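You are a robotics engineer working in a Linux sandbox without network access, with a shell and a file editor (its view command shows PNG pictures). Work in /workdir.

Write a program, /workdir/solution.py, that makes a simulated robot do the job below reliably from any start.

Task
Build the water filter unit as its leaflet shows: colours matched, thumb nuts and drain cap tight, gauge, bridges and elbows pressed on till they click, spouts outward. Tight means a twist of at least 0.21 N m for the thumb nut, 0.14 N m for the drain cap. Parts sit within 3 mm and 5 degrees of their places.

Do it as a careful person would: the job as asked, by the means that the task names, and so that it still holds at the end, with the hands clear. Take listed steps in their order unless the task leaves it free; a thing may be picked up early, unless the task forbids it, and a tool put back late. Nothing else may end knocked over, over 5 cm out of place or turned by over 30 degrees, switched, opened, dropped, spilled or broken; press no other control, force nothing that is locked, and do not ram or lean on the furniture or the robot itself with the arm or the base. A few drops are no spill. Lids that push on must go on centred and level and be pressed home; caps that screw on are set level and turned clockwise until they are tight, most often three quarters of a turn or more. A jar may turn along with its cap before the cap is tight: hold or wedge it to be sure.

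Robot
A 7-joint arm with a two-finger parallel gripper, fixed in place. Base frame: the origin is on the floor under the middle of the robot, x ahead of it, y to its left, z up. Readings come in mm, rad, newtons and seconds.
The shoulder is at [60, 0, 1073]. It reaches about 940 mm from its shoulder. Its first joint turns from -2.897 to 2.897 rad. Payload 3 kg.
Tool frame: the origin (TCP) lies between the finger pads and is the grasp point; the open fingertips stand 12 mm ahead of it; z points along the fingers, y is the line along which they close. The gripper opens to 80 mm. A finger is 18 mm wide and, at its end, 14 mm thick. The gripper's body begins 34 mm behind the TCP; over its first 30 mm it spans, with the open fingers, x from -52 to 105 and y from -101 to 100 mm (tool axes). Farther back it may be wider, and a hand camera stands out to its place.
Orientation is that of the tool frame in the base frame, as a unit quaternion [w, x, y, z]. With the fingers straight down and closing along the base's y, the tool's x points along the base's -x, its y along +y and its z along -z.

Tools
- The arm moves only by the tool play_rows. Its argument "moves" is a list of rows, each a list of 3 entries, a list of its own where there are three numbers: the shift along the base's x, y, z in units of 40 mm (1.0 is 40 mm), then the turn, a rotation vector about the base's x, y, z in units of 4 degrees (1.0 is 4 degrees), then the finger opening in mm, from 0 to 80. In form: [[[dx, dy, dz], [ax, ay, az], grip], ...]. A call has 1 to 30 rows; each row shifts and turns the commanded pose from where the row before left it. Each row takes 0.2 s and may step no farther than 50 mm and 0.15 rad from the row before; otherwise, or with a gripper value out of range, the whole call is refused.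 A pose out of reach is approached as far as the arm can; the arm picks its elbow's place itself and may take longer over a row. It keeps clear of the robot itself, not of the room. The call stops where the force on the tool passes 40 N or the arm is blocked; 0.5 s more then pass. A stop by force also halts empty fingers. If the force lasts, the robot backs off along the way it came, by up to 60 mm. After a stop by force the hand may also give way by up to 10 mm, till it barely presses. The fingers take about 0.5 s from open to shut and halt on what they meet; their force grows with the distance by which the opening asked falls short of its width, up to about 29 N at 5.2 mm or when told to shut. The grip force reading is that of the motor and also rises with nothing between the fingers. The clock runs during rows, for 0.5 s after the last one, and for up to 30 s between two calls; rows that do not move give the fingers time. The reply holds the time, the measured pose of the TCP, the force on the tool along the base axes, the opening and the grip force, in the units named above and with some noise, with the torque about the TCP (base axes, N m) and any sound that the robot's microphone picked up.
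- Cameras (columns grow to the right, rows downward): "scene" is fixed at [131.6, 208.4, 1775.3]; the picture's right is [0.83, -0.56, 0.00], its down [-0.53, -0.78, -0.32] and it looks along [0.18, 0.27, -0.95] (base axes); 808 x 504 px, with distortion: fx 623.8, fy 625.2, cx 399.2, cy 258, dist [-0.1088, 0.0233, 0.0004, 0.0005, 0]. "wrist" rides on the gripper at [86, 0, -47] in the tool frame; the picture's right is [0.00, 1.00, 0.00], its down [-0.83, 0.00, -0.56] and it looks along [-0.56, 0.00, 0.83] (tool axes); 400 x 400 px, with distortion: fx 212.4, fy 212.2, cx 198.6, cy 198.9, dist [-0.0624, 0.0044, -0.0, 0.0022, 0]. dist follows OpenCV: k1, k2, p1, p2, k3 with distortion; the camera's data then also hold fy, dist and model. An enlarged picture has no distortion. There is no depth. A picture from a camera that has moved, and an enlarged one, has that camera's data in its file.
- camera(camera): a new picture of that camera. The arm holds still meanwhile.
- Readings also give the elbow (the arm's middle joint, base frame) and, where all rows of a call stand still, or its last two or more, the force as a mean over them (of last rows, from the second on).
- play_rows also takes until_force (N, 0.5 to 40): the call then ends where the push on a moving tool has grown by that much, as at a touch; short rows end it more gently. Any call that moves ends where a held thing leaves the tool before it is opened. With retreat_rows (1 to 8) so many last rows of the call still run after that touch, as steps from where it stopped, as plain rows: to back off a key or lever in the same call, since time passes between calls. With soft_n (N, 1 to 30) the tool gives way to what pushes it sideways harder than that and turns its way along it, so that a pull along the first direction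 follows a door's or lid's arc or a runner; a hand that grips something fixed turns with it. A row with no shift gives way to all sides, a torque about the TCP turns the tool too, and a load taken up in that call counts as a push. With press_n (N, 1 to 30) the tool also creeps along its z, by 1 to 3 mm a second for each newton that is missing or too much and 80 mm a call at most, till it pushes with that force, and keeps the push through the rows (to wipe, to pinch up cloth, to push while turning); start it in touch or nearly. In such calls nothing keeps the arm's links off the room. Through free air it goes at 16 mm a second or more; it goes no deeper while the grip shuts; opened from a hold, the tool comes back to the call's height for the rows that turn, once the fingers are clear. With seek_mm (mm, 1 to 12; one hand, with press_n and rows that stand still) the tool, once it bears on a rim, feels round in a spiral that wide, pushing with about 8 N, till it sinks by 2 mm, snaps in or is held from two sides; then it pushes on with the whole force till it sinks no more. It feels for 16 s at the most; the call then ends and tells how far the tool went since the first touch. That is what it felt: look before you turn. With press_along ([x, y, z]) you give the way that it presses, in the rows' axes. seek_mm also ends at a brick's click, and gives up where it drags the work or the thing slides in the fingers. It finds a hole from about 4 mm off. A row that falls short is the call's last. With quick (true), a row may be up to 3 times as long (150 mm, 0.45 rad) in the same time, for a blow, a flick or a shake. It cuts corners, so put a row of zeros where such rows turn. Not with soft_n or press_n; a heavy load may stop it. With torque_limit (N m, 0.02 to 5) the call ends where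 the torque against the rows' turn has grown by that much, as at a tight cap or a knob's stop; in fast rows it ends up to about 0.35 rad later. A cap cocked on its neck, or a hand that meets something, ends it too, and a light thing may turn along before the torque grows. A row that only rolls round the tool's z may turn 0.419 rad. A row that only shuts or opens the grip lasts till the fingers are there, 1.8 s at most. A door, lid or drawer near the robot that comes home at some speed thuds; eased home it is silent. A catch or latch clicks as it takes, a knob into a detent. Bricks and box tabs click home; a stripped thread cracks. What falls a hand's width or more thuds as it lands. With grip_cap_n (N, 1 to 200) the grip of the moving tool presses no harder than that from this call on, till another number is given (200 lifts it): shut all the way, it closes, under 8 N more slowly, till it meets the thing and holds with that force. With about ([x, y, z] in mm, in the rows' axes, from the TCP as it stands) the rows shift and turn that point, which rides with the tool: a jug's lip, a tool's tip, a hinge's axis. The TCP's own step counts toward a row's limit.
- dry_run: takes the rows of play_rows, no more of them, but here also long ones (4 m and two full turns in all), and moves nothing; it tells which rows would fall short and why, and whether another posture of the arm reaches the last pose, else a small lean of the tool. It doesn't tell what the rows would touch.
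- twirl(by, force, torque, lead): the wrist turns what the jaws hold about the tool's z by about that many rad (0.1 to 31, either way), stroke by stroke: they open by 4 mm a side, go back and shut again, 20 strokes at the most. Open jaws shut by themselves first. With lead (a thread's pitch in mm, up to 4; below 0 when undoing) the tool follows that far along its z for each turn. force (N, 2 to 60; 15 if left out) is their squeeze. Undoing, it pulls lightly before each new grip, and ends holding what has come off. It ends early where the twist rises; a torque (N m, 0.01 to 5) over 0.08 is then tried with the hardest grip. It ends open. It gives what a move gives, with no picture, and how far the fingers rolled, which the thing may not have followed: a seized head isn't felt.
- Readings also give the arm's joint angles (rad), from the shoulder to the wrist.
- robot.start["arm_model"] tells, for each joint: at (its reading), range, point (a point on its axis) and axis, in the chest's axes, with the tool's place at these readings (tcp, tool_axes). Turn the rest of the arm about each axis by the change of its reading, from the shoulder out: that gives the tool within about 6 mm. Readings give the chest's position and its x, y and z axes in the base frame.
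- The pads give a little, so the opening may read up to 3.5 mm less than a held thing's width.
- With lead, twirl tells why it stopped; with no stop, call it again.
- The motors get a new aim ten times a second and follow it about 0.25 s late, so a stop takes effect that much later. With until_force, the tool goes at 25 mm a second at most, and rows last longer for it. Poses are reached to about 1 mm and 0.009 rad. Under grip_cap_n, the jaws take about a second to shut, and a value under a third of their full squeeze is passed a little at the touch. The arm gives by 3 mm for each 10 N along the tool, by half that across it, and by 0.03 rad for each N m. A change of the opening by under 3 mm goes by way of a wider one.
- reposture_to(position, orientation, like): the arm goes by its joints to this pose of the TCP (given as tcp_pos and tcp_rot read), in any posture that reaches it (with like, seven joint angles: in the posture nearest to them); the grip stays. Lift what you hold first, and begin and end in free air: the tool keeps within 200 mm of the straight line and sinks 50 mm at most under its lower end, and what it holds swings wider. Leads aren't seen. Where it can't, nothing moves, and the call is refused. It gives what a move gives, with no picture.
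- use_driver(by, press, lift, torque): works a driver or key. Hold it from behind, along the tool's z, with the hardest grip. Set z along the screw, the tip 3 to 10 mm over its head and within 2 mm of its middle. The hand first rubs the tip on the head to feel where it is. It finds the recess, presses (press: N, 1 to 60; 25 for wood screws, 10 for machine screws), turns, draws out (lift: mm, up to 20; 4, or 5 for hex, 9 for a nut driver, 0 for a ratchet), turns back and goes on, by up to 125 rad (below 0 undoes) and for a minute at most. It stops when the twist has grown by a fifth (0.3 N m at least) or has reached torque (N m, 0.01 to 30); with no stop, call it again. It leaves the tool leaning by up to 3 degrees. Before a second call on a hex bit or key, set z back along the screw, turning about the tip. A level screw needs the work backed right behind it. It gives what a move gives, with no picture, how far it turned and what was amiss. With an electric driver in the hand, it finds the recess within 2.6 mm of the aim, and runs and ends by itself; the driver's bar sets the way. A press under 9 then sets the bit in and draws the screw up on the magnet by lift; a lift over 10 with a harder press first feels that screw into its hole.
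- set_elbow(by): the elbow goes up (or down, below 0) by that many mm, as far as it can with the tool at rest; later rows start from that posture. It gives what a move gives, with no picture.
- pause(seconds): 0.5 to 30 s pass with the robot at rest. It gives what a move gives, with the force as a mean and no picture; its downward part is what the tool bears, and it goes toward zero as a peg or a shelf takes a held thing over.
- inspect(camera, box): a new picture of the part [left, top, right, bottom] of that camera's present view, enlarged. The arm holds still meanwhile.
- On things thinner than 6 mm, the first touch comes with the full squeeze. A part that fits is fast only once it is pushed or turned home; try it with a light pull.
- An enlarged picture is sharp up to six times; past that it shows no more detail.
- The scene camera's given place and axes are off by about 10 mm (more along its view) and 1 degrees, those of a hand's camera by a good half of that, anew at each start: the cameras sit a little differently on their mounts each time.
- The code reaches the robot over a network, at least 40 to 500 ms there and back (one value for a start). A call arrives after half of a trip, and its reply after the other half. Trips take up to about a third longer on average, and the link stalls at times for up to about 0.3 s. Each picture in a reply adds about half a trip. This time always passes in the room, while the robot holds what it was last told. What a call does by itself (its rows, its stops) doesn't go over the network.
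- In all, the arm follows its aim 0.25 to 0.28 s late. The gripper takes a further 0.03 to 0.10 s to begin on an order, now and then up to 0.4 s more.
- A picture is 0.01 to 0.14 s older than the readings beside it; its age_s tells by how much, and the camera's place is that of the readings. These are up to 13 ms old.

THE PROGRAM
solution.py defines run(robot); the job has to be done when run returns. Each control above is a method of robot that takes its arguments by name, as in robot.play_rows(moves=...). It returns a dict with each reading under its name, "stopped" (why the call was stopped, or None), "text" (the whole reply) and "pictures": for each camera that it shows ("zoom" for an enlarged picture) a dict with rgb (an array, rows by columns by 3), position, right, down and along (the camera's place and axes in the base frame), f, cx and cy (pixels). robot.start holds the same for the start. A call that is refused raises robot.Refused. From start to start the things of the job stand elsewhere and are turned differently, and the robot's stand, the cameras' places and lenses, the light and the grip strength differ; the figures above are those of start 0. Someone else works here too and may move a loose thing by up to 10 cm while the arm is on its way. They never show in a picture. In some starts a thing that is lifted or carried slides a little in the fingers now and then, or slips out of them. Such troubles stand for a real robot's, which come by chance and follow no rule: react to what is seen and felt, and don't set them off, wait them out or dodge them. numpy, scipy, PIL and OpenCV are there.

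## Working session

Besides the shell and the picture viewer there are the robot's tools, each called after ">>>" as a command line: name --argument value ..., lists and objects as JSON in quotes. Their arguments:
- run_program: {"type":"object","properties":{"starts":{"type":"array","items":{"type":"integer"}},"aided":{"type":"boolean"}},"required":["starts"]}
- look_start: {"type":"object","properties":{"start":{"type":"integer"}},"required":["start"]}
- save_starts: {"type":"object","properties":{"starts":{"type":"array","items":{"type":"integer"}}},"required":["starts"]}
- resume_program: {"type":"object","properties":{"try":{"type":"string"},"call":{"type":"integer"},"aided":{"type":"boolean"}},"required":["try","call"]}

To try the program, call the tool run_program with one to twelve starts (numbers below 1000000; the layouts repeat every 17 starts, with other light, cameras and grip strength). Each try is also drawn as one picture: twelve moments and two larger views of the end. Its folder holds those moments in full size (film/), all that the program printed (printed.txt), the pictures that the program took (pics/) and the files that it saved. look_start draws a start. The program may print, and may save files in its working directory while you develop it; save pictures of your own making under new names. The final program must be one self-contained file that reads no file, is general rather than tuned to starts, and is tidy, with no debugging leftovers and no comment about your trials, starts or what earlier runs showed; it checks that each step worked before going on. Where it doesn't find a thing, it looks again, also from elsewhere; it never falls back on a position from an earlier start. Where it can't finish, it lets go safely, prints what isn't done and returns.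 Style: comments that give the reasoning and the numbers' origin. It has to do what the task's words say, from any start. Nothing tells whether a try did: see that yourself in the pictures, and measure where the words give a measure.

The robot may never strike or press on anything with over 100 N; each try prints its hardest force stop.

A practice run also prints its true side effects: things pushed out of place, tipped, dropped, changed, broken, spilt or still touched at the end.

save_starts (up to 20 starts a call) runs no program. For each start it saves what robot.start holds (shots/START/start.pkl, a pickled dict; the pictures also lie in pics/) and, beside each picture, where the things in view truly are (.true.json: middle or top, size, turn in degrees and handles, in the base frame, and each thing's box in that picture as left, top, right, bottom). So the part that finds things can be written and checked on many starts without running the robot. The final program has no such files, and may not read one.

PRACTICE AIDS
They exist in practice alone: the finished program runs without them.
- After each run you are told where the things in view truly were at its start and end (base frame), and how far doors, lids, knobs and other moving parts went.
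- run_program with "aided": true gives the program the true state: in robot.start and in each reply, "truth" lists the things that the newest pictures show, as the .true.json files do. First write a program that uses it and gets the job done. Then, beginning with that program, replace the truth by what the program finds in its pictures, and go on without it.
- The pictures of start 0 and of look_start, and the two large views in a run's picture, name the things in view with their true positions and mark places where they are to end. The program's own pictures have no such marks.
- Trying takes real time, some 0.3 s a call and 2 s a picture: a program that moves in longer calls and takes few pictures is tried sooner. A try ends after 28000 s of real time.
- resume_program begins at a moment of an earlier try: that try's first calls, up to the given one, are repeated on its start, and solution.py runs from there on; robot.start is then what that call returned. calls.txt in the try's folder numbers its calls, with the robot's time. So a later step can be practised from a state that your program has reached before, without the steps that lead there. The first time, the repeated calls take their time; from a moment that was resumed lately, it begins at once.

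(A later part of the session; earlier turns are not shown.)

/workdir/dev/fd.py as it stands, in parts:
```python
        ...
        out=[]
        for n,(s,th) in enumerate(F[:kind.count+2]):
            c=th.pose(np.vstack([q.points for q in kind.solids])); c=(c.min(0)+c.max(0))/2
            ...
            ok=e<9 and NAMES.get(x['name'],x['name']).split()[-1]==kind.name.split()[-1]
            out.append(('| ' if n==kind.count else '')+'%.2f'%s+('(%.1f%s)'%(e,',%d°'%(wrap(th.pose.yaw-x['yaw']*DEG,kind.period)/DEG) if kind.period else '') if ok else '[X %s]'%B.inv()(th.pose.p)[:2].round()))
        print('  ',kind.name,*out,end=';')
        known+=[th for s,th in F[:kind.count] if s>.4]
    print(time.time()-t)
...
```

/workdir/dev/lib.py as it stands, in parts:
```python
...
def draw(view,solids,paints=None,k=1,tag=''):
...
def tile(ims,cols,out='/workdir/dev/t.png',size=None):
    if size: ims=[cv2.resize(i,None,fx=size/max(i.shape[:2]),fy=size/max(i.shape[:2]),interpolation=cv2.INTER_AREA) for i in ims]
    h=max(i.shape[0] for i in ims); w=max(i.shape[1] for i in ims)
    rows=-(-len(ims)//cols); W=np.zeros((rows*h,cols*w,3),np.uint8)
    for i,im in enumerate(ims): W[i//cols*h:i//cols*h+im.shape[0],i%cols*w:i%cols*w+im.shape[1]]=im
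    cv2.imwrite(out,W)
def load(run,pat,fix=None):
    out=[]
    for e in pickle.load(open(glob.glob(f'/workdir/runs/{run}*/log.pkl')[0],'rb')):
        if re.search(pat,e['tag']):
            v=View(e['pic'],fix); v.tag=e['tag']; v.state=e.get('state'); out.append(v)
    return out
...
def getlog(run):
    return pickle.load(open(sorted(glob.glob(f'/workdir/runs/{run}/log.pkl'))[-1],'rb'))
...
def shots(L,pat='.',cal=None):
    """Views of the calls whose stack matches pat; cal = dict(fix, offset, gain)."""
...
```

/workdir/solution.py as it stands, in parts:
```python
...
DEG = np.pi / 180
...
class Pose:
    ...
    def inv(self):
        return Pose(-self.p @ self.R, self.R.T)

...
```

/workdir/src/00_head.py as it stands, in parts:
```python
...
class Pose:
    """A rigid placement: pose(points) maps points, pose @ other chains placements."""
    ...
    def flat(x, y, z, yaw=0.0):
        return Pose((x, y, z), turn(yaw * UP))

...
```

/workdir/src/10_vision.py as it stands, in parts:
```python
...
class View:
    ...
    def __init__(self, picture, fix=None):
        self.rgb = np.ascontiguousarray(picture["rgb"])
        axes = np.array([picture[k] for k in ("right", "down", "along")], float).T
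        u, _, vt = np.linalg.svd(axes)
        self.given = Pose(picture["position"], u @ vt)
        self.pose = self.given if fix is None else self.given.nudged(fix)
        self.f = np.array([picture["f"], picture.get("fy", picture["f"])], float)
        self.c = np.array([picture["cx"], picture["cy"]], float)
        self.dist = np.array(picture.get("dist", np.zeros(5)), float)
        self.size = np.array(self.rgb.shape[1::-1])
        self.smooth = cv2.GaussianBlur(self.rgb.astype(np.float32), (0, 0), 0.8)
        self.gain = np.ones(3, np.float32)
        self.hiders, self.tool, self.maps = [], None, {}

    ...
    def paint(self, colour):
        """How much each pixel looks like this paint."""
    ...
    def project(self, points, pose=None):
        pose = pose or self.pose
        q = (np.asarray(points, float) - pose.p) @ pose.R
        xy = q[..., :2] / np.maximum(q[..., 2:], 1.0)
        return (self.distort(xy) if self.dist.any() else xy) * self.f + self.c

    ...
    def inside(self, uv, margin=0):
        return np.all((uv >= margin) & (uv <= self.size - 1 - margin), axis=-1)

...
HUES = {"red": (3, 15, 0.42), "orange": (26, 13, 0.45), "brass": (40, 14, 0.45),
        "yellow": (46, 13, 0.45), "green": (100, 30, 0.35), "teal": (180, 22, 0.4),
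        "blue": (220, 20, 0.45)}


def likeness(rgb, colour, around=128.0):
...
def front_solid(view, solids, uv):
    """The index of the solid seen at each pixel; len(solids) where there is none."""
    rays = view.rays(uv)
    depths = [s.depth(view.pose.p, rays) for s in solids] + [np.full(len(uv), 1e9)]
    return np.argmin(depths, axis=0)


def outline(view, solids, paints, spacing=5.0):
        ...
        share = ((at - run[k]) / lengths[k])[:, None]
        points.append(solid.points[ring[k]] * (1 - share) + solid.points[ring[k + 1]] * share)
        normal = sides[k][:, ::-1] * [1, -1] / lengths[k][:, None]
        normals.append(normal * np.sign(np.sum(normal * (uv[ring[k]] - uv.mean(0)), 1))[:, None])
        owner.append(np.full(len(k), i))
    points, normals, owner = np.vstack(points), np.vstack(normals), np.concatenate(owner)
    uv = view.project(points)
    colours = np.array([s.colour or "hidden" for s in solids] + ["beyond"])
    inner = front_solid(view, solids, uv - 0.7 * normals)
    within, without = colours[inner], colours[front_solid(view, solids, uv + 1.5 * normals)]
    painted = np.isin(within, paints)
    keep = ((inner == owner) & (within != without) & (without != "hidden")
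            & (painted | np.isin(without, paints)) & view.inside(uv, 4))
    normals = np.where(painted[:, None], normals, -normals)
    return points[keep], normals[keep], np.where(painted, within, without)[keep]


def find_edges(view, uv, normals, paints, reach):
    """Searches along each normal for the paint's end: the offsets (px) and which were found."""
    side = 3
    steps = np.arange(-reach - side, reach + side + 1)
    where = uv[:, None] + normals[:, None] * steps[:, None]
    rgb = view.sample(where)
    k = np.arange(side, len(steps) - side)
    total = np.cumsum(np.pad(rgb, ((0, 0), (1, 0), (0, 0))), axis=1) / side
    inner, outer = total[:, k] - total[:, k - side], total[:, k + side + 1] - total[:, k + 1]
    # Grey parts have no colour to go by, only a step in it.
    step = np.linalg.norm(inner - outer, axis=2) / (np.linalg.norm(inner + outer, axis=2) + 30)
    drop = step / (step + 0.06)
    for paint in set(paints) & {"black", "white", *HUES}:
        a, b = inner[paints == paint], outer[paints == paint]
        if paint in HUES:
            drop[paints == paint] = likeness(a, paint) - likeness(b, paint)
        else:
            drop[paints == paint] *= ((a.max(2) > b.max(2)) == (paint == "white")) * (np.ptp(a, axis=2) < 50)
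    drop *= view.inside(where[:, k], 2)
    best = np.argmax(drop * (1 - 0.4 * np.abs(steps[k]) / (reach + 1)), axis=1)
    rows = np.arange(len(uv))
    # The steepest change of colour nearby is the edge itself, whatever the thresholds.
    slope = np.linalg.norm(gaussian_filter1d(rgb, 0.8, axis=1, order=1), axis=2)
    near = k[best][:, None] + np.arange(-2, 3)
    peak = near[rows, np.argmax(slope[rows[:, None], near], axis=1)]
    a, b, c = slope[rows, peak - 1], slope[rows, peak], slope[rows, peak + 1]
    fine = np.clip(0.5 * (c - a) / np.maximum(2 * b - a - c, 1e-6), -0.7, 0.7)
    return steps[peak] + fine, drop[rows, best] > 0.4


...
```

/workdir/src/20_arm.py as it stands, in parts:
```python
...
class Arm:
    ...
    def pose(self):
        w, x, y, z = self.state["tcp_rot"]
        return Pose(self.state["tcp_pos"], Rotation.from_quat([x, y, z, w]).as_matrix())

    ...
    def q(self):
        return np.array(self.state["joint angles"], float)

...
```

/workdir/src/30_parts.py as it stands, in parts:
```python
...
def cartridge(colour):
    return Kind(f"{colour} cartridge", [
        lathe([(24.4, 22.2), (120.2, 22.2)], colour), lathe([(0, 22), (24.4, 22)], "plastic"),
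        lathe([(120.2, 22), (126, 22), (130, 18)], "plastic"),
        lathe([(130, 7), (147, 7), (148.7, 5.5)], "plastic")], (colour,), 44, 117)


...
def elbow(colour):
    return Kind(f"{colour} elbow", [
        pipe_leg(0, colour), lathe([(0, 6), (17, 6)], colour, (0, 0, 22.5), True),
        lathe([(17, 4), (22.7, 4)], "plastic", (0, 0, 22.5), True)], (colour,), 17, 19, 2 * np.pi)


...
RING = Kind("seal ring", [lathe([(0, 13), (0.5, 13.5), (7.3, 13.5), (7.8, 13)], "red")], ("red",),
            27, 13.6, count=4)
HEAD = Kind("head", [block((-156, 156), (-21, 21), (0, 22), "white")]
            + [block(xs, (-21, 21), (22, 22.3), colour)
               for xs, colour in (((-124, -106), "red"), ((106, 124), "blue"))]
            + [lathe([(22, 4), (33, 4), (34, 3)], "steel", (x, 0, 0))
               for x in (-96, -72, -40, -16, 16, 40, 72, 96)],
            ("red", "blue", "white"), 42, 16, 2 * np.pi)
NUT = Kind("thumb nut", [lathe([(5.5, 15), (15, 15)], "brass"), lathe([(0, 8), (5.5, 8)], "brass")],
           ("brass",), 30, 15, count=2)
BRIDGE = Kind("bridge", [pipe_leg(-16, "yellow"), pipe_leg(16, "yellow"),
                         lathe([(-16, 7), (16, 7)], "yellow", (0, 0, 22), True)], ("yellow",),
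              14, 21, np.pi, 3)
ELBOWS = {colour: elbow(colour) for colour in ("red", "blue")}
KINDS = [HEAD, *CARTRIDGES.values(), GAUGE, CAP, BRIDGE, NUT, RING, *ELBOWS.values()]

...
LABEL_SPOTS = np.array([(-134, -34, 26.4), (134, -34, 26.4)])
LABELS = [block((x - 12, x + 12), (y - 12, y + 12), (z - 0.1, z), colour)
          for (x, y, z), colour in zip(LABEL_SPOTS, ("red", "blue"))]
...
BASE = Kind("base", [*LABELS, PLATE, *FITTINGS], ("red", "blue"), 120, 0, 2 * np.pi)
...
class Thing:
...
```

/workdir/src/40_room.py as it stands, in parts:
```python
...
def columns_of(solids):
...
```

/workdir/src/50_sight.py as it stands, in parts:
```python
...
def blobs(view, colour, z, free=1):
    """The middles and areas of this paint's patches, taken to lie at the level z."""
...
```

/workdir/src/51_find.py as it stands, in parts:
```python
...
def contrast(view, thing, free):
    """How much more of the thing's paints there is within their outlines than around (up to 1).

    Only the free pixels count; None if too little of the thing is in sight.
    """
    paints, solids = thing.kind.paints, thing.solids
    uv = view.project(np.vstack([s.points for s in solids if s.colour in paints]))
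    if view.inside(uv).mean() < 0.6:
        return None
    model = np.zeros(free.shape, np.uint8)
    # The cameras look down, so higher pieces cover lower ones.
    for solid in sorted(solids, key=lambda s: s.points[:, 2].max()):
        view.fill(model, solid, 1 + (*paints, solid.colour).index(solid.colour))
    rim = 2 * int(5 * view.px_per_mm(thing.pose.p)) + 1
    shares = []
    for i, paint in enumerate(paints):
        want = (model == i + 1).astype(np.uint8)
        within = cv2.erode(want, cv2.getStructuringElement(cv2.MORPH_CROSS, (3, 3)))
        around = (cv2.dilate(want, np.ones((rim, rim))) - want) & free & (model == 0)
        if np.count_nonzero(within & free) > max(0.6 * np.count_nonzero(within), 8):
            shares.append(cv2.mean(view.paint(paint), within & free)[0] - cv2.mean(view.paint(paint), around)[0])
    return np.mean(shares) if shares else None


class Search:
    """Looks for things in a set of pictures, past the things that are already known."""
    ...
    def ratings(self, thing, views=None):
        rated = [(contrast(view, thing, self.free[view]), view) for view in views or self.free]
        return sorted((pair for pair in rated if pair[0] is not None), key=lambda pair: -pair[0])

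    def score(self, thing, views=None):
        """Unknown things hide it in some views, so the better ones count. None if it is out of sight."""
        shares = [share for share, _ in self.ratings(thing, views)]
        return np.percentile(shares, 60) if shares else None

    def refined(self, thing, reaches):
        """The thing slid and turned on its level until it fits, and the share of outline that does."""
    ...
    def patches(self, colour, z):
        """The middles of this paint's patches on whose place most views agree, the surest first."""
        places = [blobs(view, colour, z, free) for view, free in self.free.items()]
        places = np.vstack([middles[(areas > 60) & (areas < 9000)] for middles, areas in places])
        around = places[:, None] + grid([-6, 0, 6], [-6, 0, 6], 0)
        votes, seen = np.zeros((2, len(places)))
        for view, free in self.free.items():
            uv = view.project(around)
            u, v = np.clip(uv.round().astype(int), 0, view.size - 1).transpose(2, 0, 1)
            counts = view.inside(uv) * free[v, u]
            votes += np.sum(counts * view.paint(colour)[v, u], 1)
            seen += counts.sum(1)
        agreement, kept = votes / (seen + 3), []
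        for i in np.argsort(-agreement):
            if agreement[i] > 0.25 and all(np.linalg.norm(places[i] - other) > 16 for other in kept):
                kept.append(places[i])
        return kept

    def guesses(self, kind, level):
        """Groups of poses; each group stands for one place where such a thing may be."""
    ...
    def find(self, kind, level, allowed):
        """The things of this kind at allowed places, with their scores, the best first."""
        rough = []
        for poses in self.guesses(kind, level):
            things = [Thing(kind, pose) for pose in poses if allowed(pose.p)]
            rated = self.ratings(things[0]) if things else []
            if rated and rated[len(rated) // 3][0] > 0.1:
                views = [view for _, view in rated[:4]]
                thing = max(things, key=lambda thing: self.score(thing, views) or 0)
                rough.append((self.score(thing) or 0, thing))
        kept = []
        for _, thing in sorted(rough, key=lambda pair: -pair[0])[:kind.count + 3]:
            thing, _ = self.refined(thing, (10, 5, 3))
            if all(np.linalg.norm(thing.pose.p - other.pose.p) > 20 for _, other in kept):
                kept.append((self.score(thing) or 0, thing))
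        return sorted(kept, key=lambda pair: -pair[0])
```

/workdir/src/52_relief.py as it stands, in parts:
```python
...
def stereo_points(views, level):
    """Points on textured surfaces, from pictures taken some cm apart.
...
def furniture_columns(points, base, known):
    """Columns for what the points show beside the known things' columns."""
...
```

```bash
cd /workdir && cat > dev/pv.py <<'EOF'
exec(open('/workdir/dev/lib.py').read())
KN={k.name:k for k in KINDS+[BASE]}
ims=[]
for arg in sys.argv[1:]:
    run,name=arg.split(':')
    L=getlog(run); cal=L['survey']; B=Pose(*cal['base']); V=shots(L,'survey',cal)
    K=[Thing(KN[n],Pose(p,R)) for n,p,R in pickle.load(open(f'/workdir/runs/{run}/known.pkl','rb'))]
    th=[t for t in K if name in t.kind.name][0]; c=th.pose(th.kind.paint_middle); a=[];b=[]
    for v in [v for v in V if v.inside(v.project(c),10)][:12]:
        u=v.project(c); r=18 if 'cartr' not in th.kind.name and th.kind is not HEAD else 45
        im=draw(v,th.solids+v.hiders,th.kind.paints,k=4)
        M=np.array([[70/r,0,70-u[0]*70/r],[0,70/r,70-u[1]*70/r]]); M4=M.copy(); M4[:,2]-=M[0,0]*3/8; M4[:,:2]/=4
        a.append(cv2.warpAffine(im,M4,(140,140),flags=cv2.INTER_AREA))
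        b.append(cv2.cvtColor((cv2.warpAffine(v.paint(th.kind.paints[-1]),M,(140,140))*255).astype(np.uint8),8))
    z=[np.zeros((140,140,3),np.uint8)]*(12-len(a))
    ims+=a+z+b+z
tile(ims,12)
EOF
python3 dev/pv.py 017_start2:black 017_start5:black 017_start1:ring
cat > dev/ev.py <<'EOF'
exec(open('/workdir/dev/lib.py').read())
for run in sys.argv[1:]:
    L=getlog(run); cal=L['survey']; B=Pose(*cal['base'])
    T=[x for c in L['calls'] for x in c[2].get('truth') or []]
    print(run,cal['fix'][:3],np.degrees(cal['fix'][3:]),cal['offset'])
    for n,p,R in pickle.load(open(f'/workdir/runs/{run}/known.pkl','rb')):
        x=min(T,key=lambda x:np.linalg.norm(np.array(x['centre'][:2])-p[:2])); e=p-x['centre']; e[2]=0
        if np.linalg.norm(e)<6 and 'elb' not in n: print('  ',n[:8],B.inv()(p)[:2].round(),(e@B.R)[:2].round(1),end=';')
    print()
EOF
python3 dev/ev.py 017_start1 017_start3 017_start0
```

```text
017_start1 [-3.73 -0.72 12.16] [-0.01 -0.6  -0.19] [-0.96  0.12 -0.08]
   base [0. 0.] [ 0.4 -1.1];   head [ -73. -113.] [ 1.  -1.8];   orange c [101. 135.] [ 1.1 -1.1];   black ca [-316.  210.] [1.2 0.3];   teal car [  5. 129.] [ 0.5 -0.2];   green ca [-308.   46.] [-0.2  0.3];   gauge [216. -14.] [ 0.2 -2. ];   drain ca [ 162. -182.] [ 1.7 -1.2];   bridge [-132. -194.] [-0.5 -0.8];   bridge [-271. -171.] [ 0.9 -0.8];   thumb nu [179. 157.] [ 3.2 -2. ];   thumb nu [229. 233.] [ 1.7 -2.8];   seal rin [-170.  110.] [ 3.2 -1. ];   seal rin [-215.   39.] [ 3.1 -2. ];   seal rin [-215.  -45.] [ 3.  -0.5];   seal rin [-203. -205.] [2.9 0.7];
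017_start3 [-1.13 -5.71  3.56] [-0.39 -0.22  0.12] [ 0.23  1.25 -0.46]
   base [0. 0.] [ 0.9 -0.1];   head [  78. -113.] [ 1.1 -0.5];   orange c [ 27. 151.] [1.7 0.7];   teal car [115. 135.] [ 3.6 -0. ];   green ca [-233.  120.] [1.4 0.7];   gauge [213. 124.] [ 1.7 -2. ];   drain ca [237.  21.] [ 2.2 -1.4];   bridge [  58. -192.] [ 0.6 -0.9];   bridge [-133. -204.] [ 0.4 -1.1];   thumb nu [ 204. -199.] [ 2.2 -0.3];   thumb nu [269.  98.] [ 1.5 -2.3];   seal rin [-283.   54.] [ 3.6 -0.6];   seal rin [-233.   14.] [ 2.6 -1.1];   seal rin [-252.  -43.] [ 3.  -0.5];   seal rin [-167. -105.] [3.7 0.3];
017_start0 [ 0.87  3.05 -0.91] [-0.28 -0.1  -0.27] [ 0.71 -0.72  0.04]
   base [0. 0.] [ 0.  -0.3];   head [ -33. -117.] [ 1.  -0.3];   orange c [243. 243.] [0.3 0.4];   black ca [ -40. -219.] [ 0.1 -0.4];   teal car [231.  53.] [ 0.7 -0.1];   green ca [-299.  -89.] [-0.4 -0.5];   gauge [ 221. -161.] [ 0.2 -0.6];   drain ca [ 269. -218.] [ 1.  -0.4];   bridge [ 22. 142.] [ 0.4 -0.8];   bridge [-227. -228.] [ 0.4 -0.6];   thumb nu [245. -82.] [1.5 0.3];   thumb nu [ 93. 121.] [ 0. -1.];   seal rin [-175.  131.] [ 1.1 -1.1];   seal rin [-221.  116.] [ 1.5 -1.4];   seal rin [-214.    4.] [ 1.8 -1.2];   seal rin [-376. -141.] [2.7 0.3];
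```

View /workdir/dev/t.png

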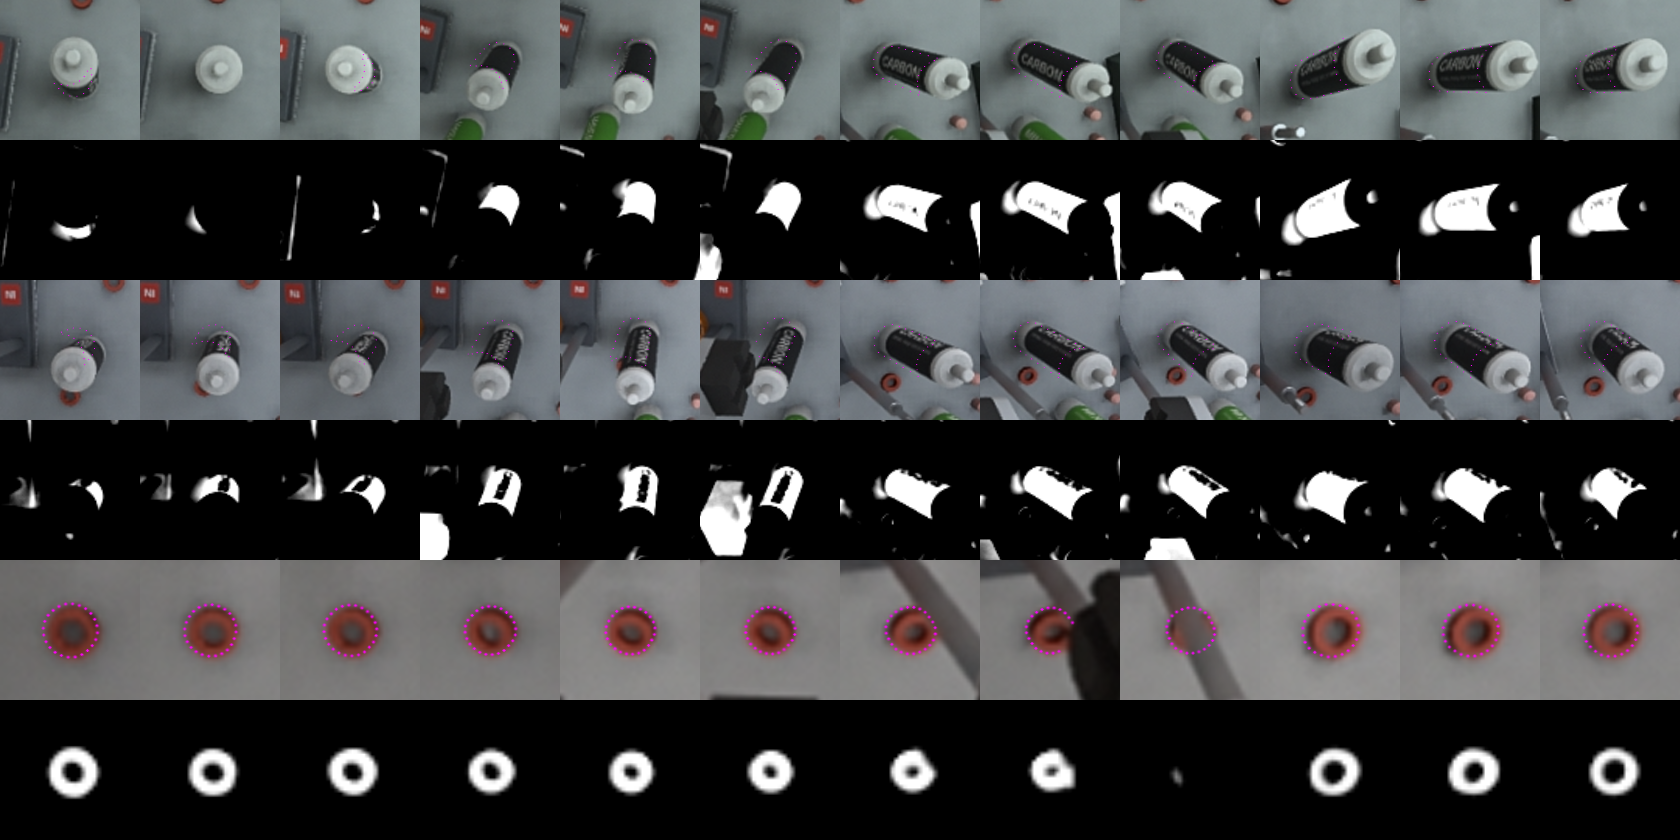

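```bash
cd /workdir && cat > dev/hp.py <<'EOF'
exec(open('/workdir/dev/lib.py').read())
KN={k.name:k for k in KINDS+[BASE]}
for run in sys.argv[1:]:
    L=getlog(run); cal=L['survey']; B=Pose(*cal['base']); V=shots(L,'survey',cal)
    T=[x for x in L['calls'][0][2]['truth'] if x['name'] in('seal ring','thumb nut')]
    A=[];b=[]
    for v in V:
        for x in T+[0,1]:
            if x in (0,1): P=B(LABEL_SPOTS[x]); col=LABELS[x].colour
            else: P=np.array(x['centre'])+[0,0,0 if 'ring' in x['name'] else 2.5]; col='red' if 'ring' in x['name'] else 'brass'
            u=v.project(P)
            if not v.inside(u,12): continue
            pl,ar=blobs(v,col,P[2]); 
            if not len(pl): continue
            i=np.linalg.norm(pl-P,axis=1).argmin()
            if np.linalg.norm(pl[i]-P)>7 or ar[i]<380: continue
            d=v.project(pl[i])-u; r=(u-v.c)/v.f
            A+=[[1,0,r[0],-r[1]],[0,1,r[1],r[0]]]; b+=list(d)
    A=np.array(A);b=np.array(b); x=np.linalg.lstsq(A,b,rcond=None)[0]
    print(run,len(b)//2,'du dv df roll',x,'rms',np.std(b-A@x).round(2),V[0].c,V[0].f)
print(shots(L,'calibrate',cal)[0].c,shots(L,'calibrate',cal)[0].size)
EOF
python3 dev/hp.py 017_start{0,1,2,3,4,5}; cat start0/pics/000_wrist.json; ls runs/017_start0/pics | head -8; cat runs/017_start0/pics/*zoom*.json | head -50
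```

```text
017_start0 70 du dv df roll [-0.31 -0.34 -0.03 -0.16] rms 0.23 [198.6 198.9] [212.4 212.2]
017_start1 76 du dv df roll [-0.67 -0.56 -0.46  0.64] rms 0.22 [198.6 198.9] [212.4 212.2]
017_start2 87 du dv df roll [-0.5  -0.55  0.06 -0.3 ] rms 0.16 [198.6 198.9] [212.4 212.2]
017_start3 77 du dv df roll [-0.78 -0.29 -0.04  0.61] rms 0.29 [198.6 198.9] [212.4 212.2]
017_start4 81 du dv df roll [-0.42 -0.42  0.07 -0.11] rms 0.18 [198.6 198.9] [212.4 212.2]
017_start5 94 du dv df roll [-0.31 -0.41  0.11 -0.21] rms 0.21 [198.6 198.9] [212.4 212.2]
[-208.4  380.3] [400 400]
{"position": [-66.3, 383.7, 1062.2], "right": [0.0004, 1.0, 0.0002], "down": [0.8267, -0.0004, 0.5626], "along": [0.5626, -0.0001, -0.8267], "f": 212.4, "cx": 198.6, "cy": 198.9, "fy": 212.2, "dist": [-0.0624, 0.0044, -0.0, 0.0022, 0], "model": "radial", "age_s": 0.069}000_scene.json
000_scene.png
000_wrist.json
000_wrist.png
007_wrist.json
007_wrist.png
013_zoom.json
013_zoom.png
{"position": [383.9, 403.5, 1144.7], "right": [-0.7812, 0.6243, 0.0011], "down": [0.6243, 0.7812, 0.0035], "along": [0.0014, 0.0034, -1.0], "f": 1220.8, "cx": -227.0, "cy": 129.0, "age_s": 0.083}{"position": [383.9, 403.5, 1144.7], "right": [-0.7812, 0.6243, 0.001], "down": [0.6243, 0.7812, 0.0035], "along": [0.0014, 0.0034, -1.0], "f": 1206.2, "cx": 625.7, "cy": 275.0, "age_s": 0.077}{"position": [239.7, 469.5, 1115.7], "right": [0.4004, 0.9163, -0.0004], "down": [0.8358, -0.365, 0.4103], "along": [0.3758, -0.1647, -0.9119], "f": 1211.0, "cx": -5.4, "cy": 611.1, "age_s": 0.098}{"position": [239.8, 469.5, 1115.7], "right": [0.4004, 0.9163, -0.0004], "down": [0.8358, -0.365, 0.4104], "along": [0.3758, -0.1647, -0.9119], "f": 1220.8, "cx": 362.2, "cy": -110.1, "age_s": 0.081}{"position": [188.8, 161.2, 1086.0], "right": [-0.7825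, 0.6227, -0.003], "down": [0.4436, 0.5607, 0.6993], "along": [0.4371, 0.5458, -0.7149], "f": 1230.7, "cx": -147.4, "cy": 158.0, "age_s": 0.069}{"position": [188.8, 161.2, 1086.0], "right": [-0.7825, 0.6227, -0.003], "down": [0.4436, 0.5607, 0.6992], "along": [0.4371, 0.5457, -0.7149], "f": 1214.3, "cx": 575.2, "cy": 251.9, "age_s": 0.092}{"position": [399.7, 329.5, 1238.6], "right": [-0.9801, -0.1984, 0.0022], "down": [-0.1956, 0.9678, 0.1586], "along": [-0.0336, 0.1551, -0.9873], "f": 1229.1, "cx": 39.8, "cy": -82.0, "age_s": 0.097}{"position": [399.7, 329.5, 1238.6], "right": [-0.9801, -0.1984, 0.0021], "down": [-0.1956, 0.9678, 0.1586], "along": [-0.0336, 0.1551, -0.9873], "f": 1219.2, "cx": 391.0, "cy": 508.6, "age_s": 0.09}{"position": [584.5, 296.9, 1101.8], "right": [-0.4803, -0.8771, -0.0006], "down": [-0.7276, 0.398, 0.5587], "along": [-0.4898, 0.2688, -0.8294], "f": 1227.4, "cx": 315.6, "cy": -70.0, "age_s": 0.084}{"position": [584.5, 296.9, 1101.8], "right": [-0.4803, -0.8771, -0.0006], "down": [-0.7276, 0.398, 0.5587], "along": [-0.4898, 0.2688, -0.8294], "f": 1215.9, "cx": 29.2, "cy": 588.9, "age_s": 0.097}{"position": [449.5, 471.7, 1127.7], "right": [0.7261, -0.6876, -0.0002], "down": [-0.6663, -0.7036, 0.2469], "along": [-0.1699, -0.1791, -0.9691], "f": 1204.6, "cx": 642.5, "cy": 240.1, "age_s": 0.078}{"position": [449.5, 471.7, 1127.7], "right": [0.7262, -0.6875, -0.0002], "down": [-0.6663, -0.7036, 0.2469], "along": [-0.1699, -0.1791, -0.9691], "f": 1219.2, "cx": -232.1, "cy": 170.1, "age_s": 0.068}
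```

```bash
cd /workdir && python3 - <<'EOF'
p='/workdir/src/10_vision.py'; s=open(p).read()
s=s.replace('''        self.c = np.array([picture["cx"], picture["cy"]], float)
''','''        # The camera's data count from the first pixel's corner, arrays from its middle.
        self.c = np.array([picture["cx"], picture["cy"]]) - 0.5
''')
old=s[s.index('    painted = np.isin(within, paints)'):s.index('def find_edges')]
new='''    # Where two paints meet, the one named first tells the edge.
    ranks = np.array([(*paints, colour).index(colour) for colour in colours])
    painted = ranks[inner] <= ranks[outer]
    keep = ((inner == owner) & (within != without) & (without != "hidden")
            & (np.minimum(ranks[inner], ranks[outer]) < len(paints)) & view.inside(uv, 4))
    normals = np.where(painted[:, None], normals, -normals)
    return points[keep], normals[keep], np.where(painted, within, without)[keep]


'''
s=s.replace(old,new)
s=s.replace('''    inner = front_solid(view, solids, uv - 0.7 * normals)
    within, without = colours[inner], colours[front_solid(view, solids, uv + 1.5 * normals)]
''','''    inner, outer = (front_solid(view, solids, uv + px * normals) for px in (-0.7, 1.5))
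    within, without = colours[inner], colours[outer]
''')
s=s.replace('''set(paints) & {"black", "white", *HUES}:''','''set(paints) & PAINTS:''')
s=s.replace('''        "blue": (220, 20, 0.45)}
''','''        "blue": (220, 20, 0.45)}
PAINTS = {"black", "white", *HUES}
''')
open(p,'w').write(s)
p='/workdir/src/30_parts.py'; s=open(p).read()
s=s.replace('"plastic")], (colour,), 44, 117)','"plastic")], (colour, "plastic"), 44, 117)')
s=s.replace('(0, 0, 22.5), True)], (colour,), 17','(0, 0, 22.5), True)], (colour, "plastic"), 17')
open(p,'w').write(s)
p='/workdir/src/51_find.py'; s=open(p).read()
s=s.replace("paints, solids = thing.kind.paints, thing.solids","paints, solids = [paint for paint in thing.kind.paints if paint in PAINTS], thing.solids")
old=s[s.index("            rated = self.ratings(things[0]) if things"):s.index("        kept = []\n        for _, thing in sorted(rough")]
new='''            if things:
                views = [view for _, view in self.ratings(things[0])[:4]]
                thing = max(things, key=lambda thing: self.score(thing, views) or 0) if things[1:] else things[0]
                rough.append((self.score(thing) or 0, thing))
'''
s=s.replace(old,new).replace("self.refined(thing, (10, 5, 3))","self.refined(thing, (kind.width / 3, kind.width / 4, 5, 3))")
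open(p,'w').write(s)
p='/workdir/src/30_parts.py'; s=open(p).read()
s=s.replace("BRIDGE, NUT, RING, *ELBOWS.values()]","BRIDGE, NUT, *ELBOWS.values(), RING]")
open(p,'w').write(s)
p='/workdir/dev/fd.py'; s=open(p).read()
s=s.replace("if s>.4]","if s>.55]").replace("F[:kind.count+2]","F[:kind.count+1]").replace("'[X %s]'%B.inv()(th.pose.p)[:2].round()","'[%d,%d]'%tuple(B.inv()(th.pose.p)[:2])").replace("print('  ',kind.name,","print('',kind.name[:6],")
open(p,'w').write(s)
EOF
export OMP_NUM_THREADS=1; (python3 dev/fd.py 017_start0 017_start1 017_start2 > /tmp/a.txt & python3 dev/fd.py 017_start3 017_start4 017_start5 > /tmp/b.txt; wait; cat /tmp/a.txt /tmp/b.txt)
```

```text
== 017_start0
 head 0.83(0.2,0°); orange 0.95(2.1) | 0.26[-477,158]; black  0.87(0.7) | 0.33[-284,-82]; teal c 0.91(0.6); green  0.85(1.0); gauge 0.96(0.8) | 0.39[18,-244]; drain  0.94(0.7) | 0.57[241,-153]; bridge 0.90(0.9,0°) 0.86[-74,144] 0.81(1.2,0°) | 0.28[255,-92]; thumb  0.86(1.0) 0.86(2.0) | 0.22[-434,153]; red el 0.84[103,-203] | 0.51[-218,113]; blue e 0.90[171,-210] | 0.30[153,250]; seal r 0.72(0.6) 0.71(0.6) 0.68(0.5) 0.59(1.3);40.41375684738159
== 017_start1
 head 0.82(1.2,0°); orange 0.94(0.5) | 0.29[-470,67]; black  0.73(0.8) | 0.26[-306,173]; teal c 0.87(0.9) | 0.01[-16,101]; green  0.81(1.4) | 0.05[-276,19]; gauge 1.00(0.9) | 0.17[-402,195]; drain  0.89(1.1) | 0.52[-285,225]; bridge 0.89[-2,-164] 0.86(1.6,0°) 0.82(0.2,0°) | 0.37[178,155]; thumb  0.86(2.5) 0.85(2.0) | 0.32[380,295]; red el 0.73[96,-180] | 0.57[-171,104]; blue e 0.88[197,-105] | 0.29[119,242]; seal r 0.76(2.1) 0.75(1.3) 0.70(2.0) 0.60(2.8) | 0.25[-30,248];39.226526737213135
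== 017_start2
 head 0.85(0.9,0°) | 0.24[-109,-155]; orange 0.94(1.2) | 0.20[406,92]; black  0.93(0.3) | 0.33[99,173]; teal c 0.89(1.1); green  0.86(1.0); gauge 0.97(1.8) | 0.47[-169,58]; drain  0.91(0.3) | 0.43[42,214]; bridge 0.94(0.8,0°) 0.92(0.1,0°) 0.87(1.0,0°) | 0.34[202,8]; thumb  0.87(1.1) 0.87(0.7) | 0.55[-483,234]; red el 0.91[191,-187] | 0.45[138,-203]; blue e 0.86[4,-179] | 0.22[113,208]; seal r 0.76(1.6) 0.70(1.9) 0.67(2.1) 0.65(2.1) | 0.19[-56,206];43.124674558639526
== 017_start3
 head 0.87(0.5,0°); orange 0.91(1.8) | 0.25[-476,205]; black  0.98(2.1) | 0.24[-48,215]; teal c 0.94(2.5) | 0.04[112,87]; green  0.83(1.1) | 0.16[-232,73]; gauge 1.00(1.1) | 0.40[-183,-233]; drain  0.95(1.3) | 0.40[145,141]; bridge 0.91(0.3,0°) 0.90[124,-203] 0.84(0.9,0°) | 0.26[329,-100]; thumb  0.86(1.1) 0.86(2.5) | 0.26[-409,75]; red el 0.87[3,-215] | 0.56[-283,48]; blue e 0.90[200,-19] | 0.30[221,241]; seal r 0.73(2.1) 0.68(1.3) 0.64(1.8) 0.59(3.5) | 0.21[86,302];45.35749864578247
== 017_start4
 head 0.85(0.6,0°) | 0.27[12,-167]; orange 0.90(1.7) | 0.23[-441,231]; black  0.94(0.9) | 0.31[-354,96]; teal c 0.94(0.7); green  0.96(1.2) | -0.05[68,89]; gauge 0.98(0.9) | 0.37[-458,209]; drain  0.91(0.5) | 0.46[-70,249]; bridge 0.92(0.1,0°) 0.88(1.3,0°) 0.86[-183,-182] | 0.29[120,-212]; thumb  0.91(0.8) 0.88(2.1) | 0.58[-473,309]; red el 0.88[220,-127] | 0.48[-332,-5]; blue e 0.83[163,142] | 0.26[174,326]; seal r 0.74(0.9) 0.71(0.6) 0.68(1.5) 0.68(0.9) | 0.15[32,261];45.37393927574158
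== 017_start5
 head 0.87(0.6,0°) | 0.25[224,75]; orange 0.85(2.0) | 0.37[232,69]; black  0.79(1.8) | 0.27[256,-184]; teal c 0.86(1.3) | 0.04[-37,239]; green  0.84(1.5) | 0.15[-215,141]; gauge 0.98(1.5) | 0.51[-171,-4]; drain  0.98(0.8) | 0.47[99,230]; bridge 0.93[49,-203] 0.89(1.2,0°) 0.43[152,85] | 0.38[335,-119]; thumb  0.86(1.7) 0.85(0.7) | 0.48[-214,-152]; red el 0.92[220,-37] | 0.61[-201,88]; blue e 0.91[149,-224] | 0.27[226,184]; seal r 0.73(1.2) 0.73(1.3) 0.69(1.4) 0.67(1.1) | 0.32[69,233];41.97552442550659
```

```bash
cd /workdir && cat > /tmp/d.py <<'EOF'
exec(open('/workdir/dev/lib.py').read())
KN={k.name:k for k in KINDS+[BASE]}
run='017_start5'
L=getlog(run); cal=L['survey']; B=Pose(*cal['base']); V=shots(L,'survey',cal)
K=[Thing(KN[n],Pose(p,R)) for n,p,R in pickle.load(open(f'/workdir/runs/{run}/known.pkl','rb'))]
S=Search(V,K[:8])
for poses in S.guesses(BRIDGE,B.p[2]):
    p=B.inv()(poses[0].p)
    if np.linalg.norm(p[:2]-[-213,-163])<50: print(p,[round(S.score(Thing(BRIDGE,q)),2) for q in poses])
import cProfile,pstats
cProfile.run("F=S.find(BRIDGE,B.p[2],lambda p:(abs(B.inv()(p)[:2]-[-40,20])<[440,340]).all())",'/tmp/p')
print([(round(s,2),B.inv()(t.pose.p).round(),round((t.pose.yaw-B.yaw)/DEG)) for s,t in F])
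pstats.Stats('/tmp/p').sort_stats('cumtime').print_stats(12)
EOF
python3 /tmp/d.py | cut -c1-260
```

```text
[-210.58 -150.51    0.  ] [np.float64(0.18), np.float64(0.2), np.float64(0.3), np.float64(0.44), np.float64(0.25), np.float64(0.18)]
[(np.float64(0.93), array([  49., -203.,    0.]), -8), (np.float64(0.89), array([-16., 140.,   0.]), -6), (np.float64(0.43), array([152.,  85.,   0.]), 82), (np.float64(0.38), array([ 335., -120.,    0.]), 103), (np.float64(0.38), array([ 62., 135.,   0.]), 54
Mon Dec 21 19:26:28 2026    /tmp/p

         535937 function calls (535229 primitive calls) in 4.758 seconds

   Ordered by: cumulative time
   List reduced from 258 to 12 due to restriction <12>

   ncalls  tottime  percall  cumtime  percall filename:lineno(function)
        1    0.000    0.000    4.758    4.758 {built-in method builtins.exec}
        1    0.000    0.000    4.758    4.758 <string>:1(<module>)
        1    0.001    0.001    4.758    4.758 /workdir/src/51_find.py:84(find)
      131    0.019    0.000    2.785    0.021 /workdir/src/51_find.py:34(ratings)
     1098    0.349    0.000    2.763    0.003 /workdir/src/51_find.py:3(contrast)
        6    0.000    0.000    2.001    0.333 /workdir/src/51_find.py:43(refined)
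      110    0.002    0.000    1.938    0.018 /workdir/src/51_find.py:38(score)
        6    0.025    0.004    1.757    0.293 /workdir/src/10_vision.py:238(fit)
     8301    0.398    0.000    1.327    0.000 /workdir/src/10_vision.py:48(project)
2800/2092    0.005    0.000    1.063    0.001 {built-in method builtins.max}
       90    0.000    0.000    1.059    0.012 /workdir/src/51_find.py:91(<lambda>)
    10749    0.778    0.000    1.017    0.000 /workdir/src/10_vision.py:39(distort)
```

```bash
cd /workdir && python3 - <<'EOF'
p='/workdir/src/51_find.py'; s=open(p).read()
s=s.replace('''                kept.append(places[i])
''','''                kept.append(np.median(places[np.linalg.norm(places - places[i], axis=1) < 20], axis=0))
''')
s=s.replace("(kind.width / 3, kind.width / 4, 5, 3)","(14, 9, 5, 3)")
open(p,'w').write(s)
EOF
python3 dev/fd.py 017_start5 016_start8
cat > dev/st.py <<'EOF'
exec(open('/workdir/dev/lib.py').read())
import time
KN={k.name:k for k in KINDS+[BASE]}
def planmap(B,F,things,s=.75):
    im=np.zeros((int(760*s),int(1100*s),3),np.uint8)
    def px(p): q=B.inv()(p); return (int((q[0]+620)*s),int((480-q[1])*s))
    def col(z): return cv2.applyColorMap(np.uint8([[np.clip((z-B.p[2])/300*255+30,0,255)]]),cv2.COLORMAP_JET)[0,0].tolist()
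    for x,y,yaw,a,b,r,top in sorted(np.vstack([F]+[columns_of(t.solids) for t in things]).tolist(),key=lambda c:c[6]):
        P=Pose.flat(x,y,0,yaw); c=col(top)
        pts=np.array([px(P([sa*a+r*np.cos(t),sb*b+r*np.sin(t),0])) for sa in(-1,1) for sb in(-1,1) for t in np.arange(16)*np.pi/8])
        cv2.fillConvexPoly(im,cv2.convexHull(pts),c)
    for t in things: cv2.circle(im,px(t.pose.p),2,(255,255,255),-1)
    return im
if __name__=='__main__':
  ims=[]
  for run in sys.argv[1:]:
    L=getlog(run); cal=L['survey']; B=Pose(*cal['base'])
    V=shots(L,'survey',cal); t=time.time()
    K=[Thing(KN[n],Pose(p,R)) for n,p,R in pickle.load(open(f'/workdir/runs/{run}/known.pkl','rb'))]
    P=np.vstack([stereo_points(V[i:i+3],B.p[2]) for i in range(0,len(V),3)])
    F=furniture_columns(P,B,np.vstack([columns_of(k.solids) for k in K]))
    print(len(P),len(F),time.time()-t)
    ims.append(planmap(B,F,K))
  tile(ims,2)
EOF
python3 dev/st.py 017_start{0,1,2,5}
```

```text
== 017_start5
 head 0.87(0.6,0°) | 0.25[224,75]; orange 0.85(2.3) | 0.40[231,69]; black  0.79(1.8) | 0.27[240,-187]; teal c 0.86(1.5) | 0.04[-38,240]; green  0.84(1.7) | 0.15[-215,141]; gauge 0.98(1.5) | 0.51[-171,-4]; drain  0.98(0.8) | 0.48[338,44]; bridge 0.93[49,-203] 0.90(0.7,0°) 0.88(0.9,0°) | 0.45[152,85]; thumb  0.86(1.4) 0.85(0.6) | 0.44[337,-109]; red el 0.92[220,-36] | 0.60[-202,88]; blue e 0.90[149,-223] | 0.26[226,187]; seal r 0.73(1.2) 0.73(1.3) 0.69(1.5) 0.67(1.2) | 0.38[71,234];36.07190823554993
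== 016_start8
 head 0.84(0.4,0°); orange 0.89(2.1) | 0.30[-460,212]; black  0.94(0.6) | 0.28[-379,85]; teal c 0.92(1.5); green  0.90(1.2); gauge 0.99(0.6) | 0.40[-90,221]; drain  0.81(1.2) | 0.45[155,241]; bridge 0.91(0.3,0°) 0.85(0.8,0°) 0.85(0.5,0°) | 0.41[137,81]; thumb  0.88(0.9) 0.86(0.7) | 0.43[338,-91]; red el 0.90[212,-8] | 0.51[-26,126]; blue e 0.84[116,-197]; seal r 0.84(0.7) 0.75(0.7) 0.71(1.0) 0.66(2.0) | 0.25[68,244];32.53719758987427
170481 1153 18.209673643112183
188325 1419 20.217764139175415
163675 1108 18.219554662704468
159618 1231 19.17856240272522
```

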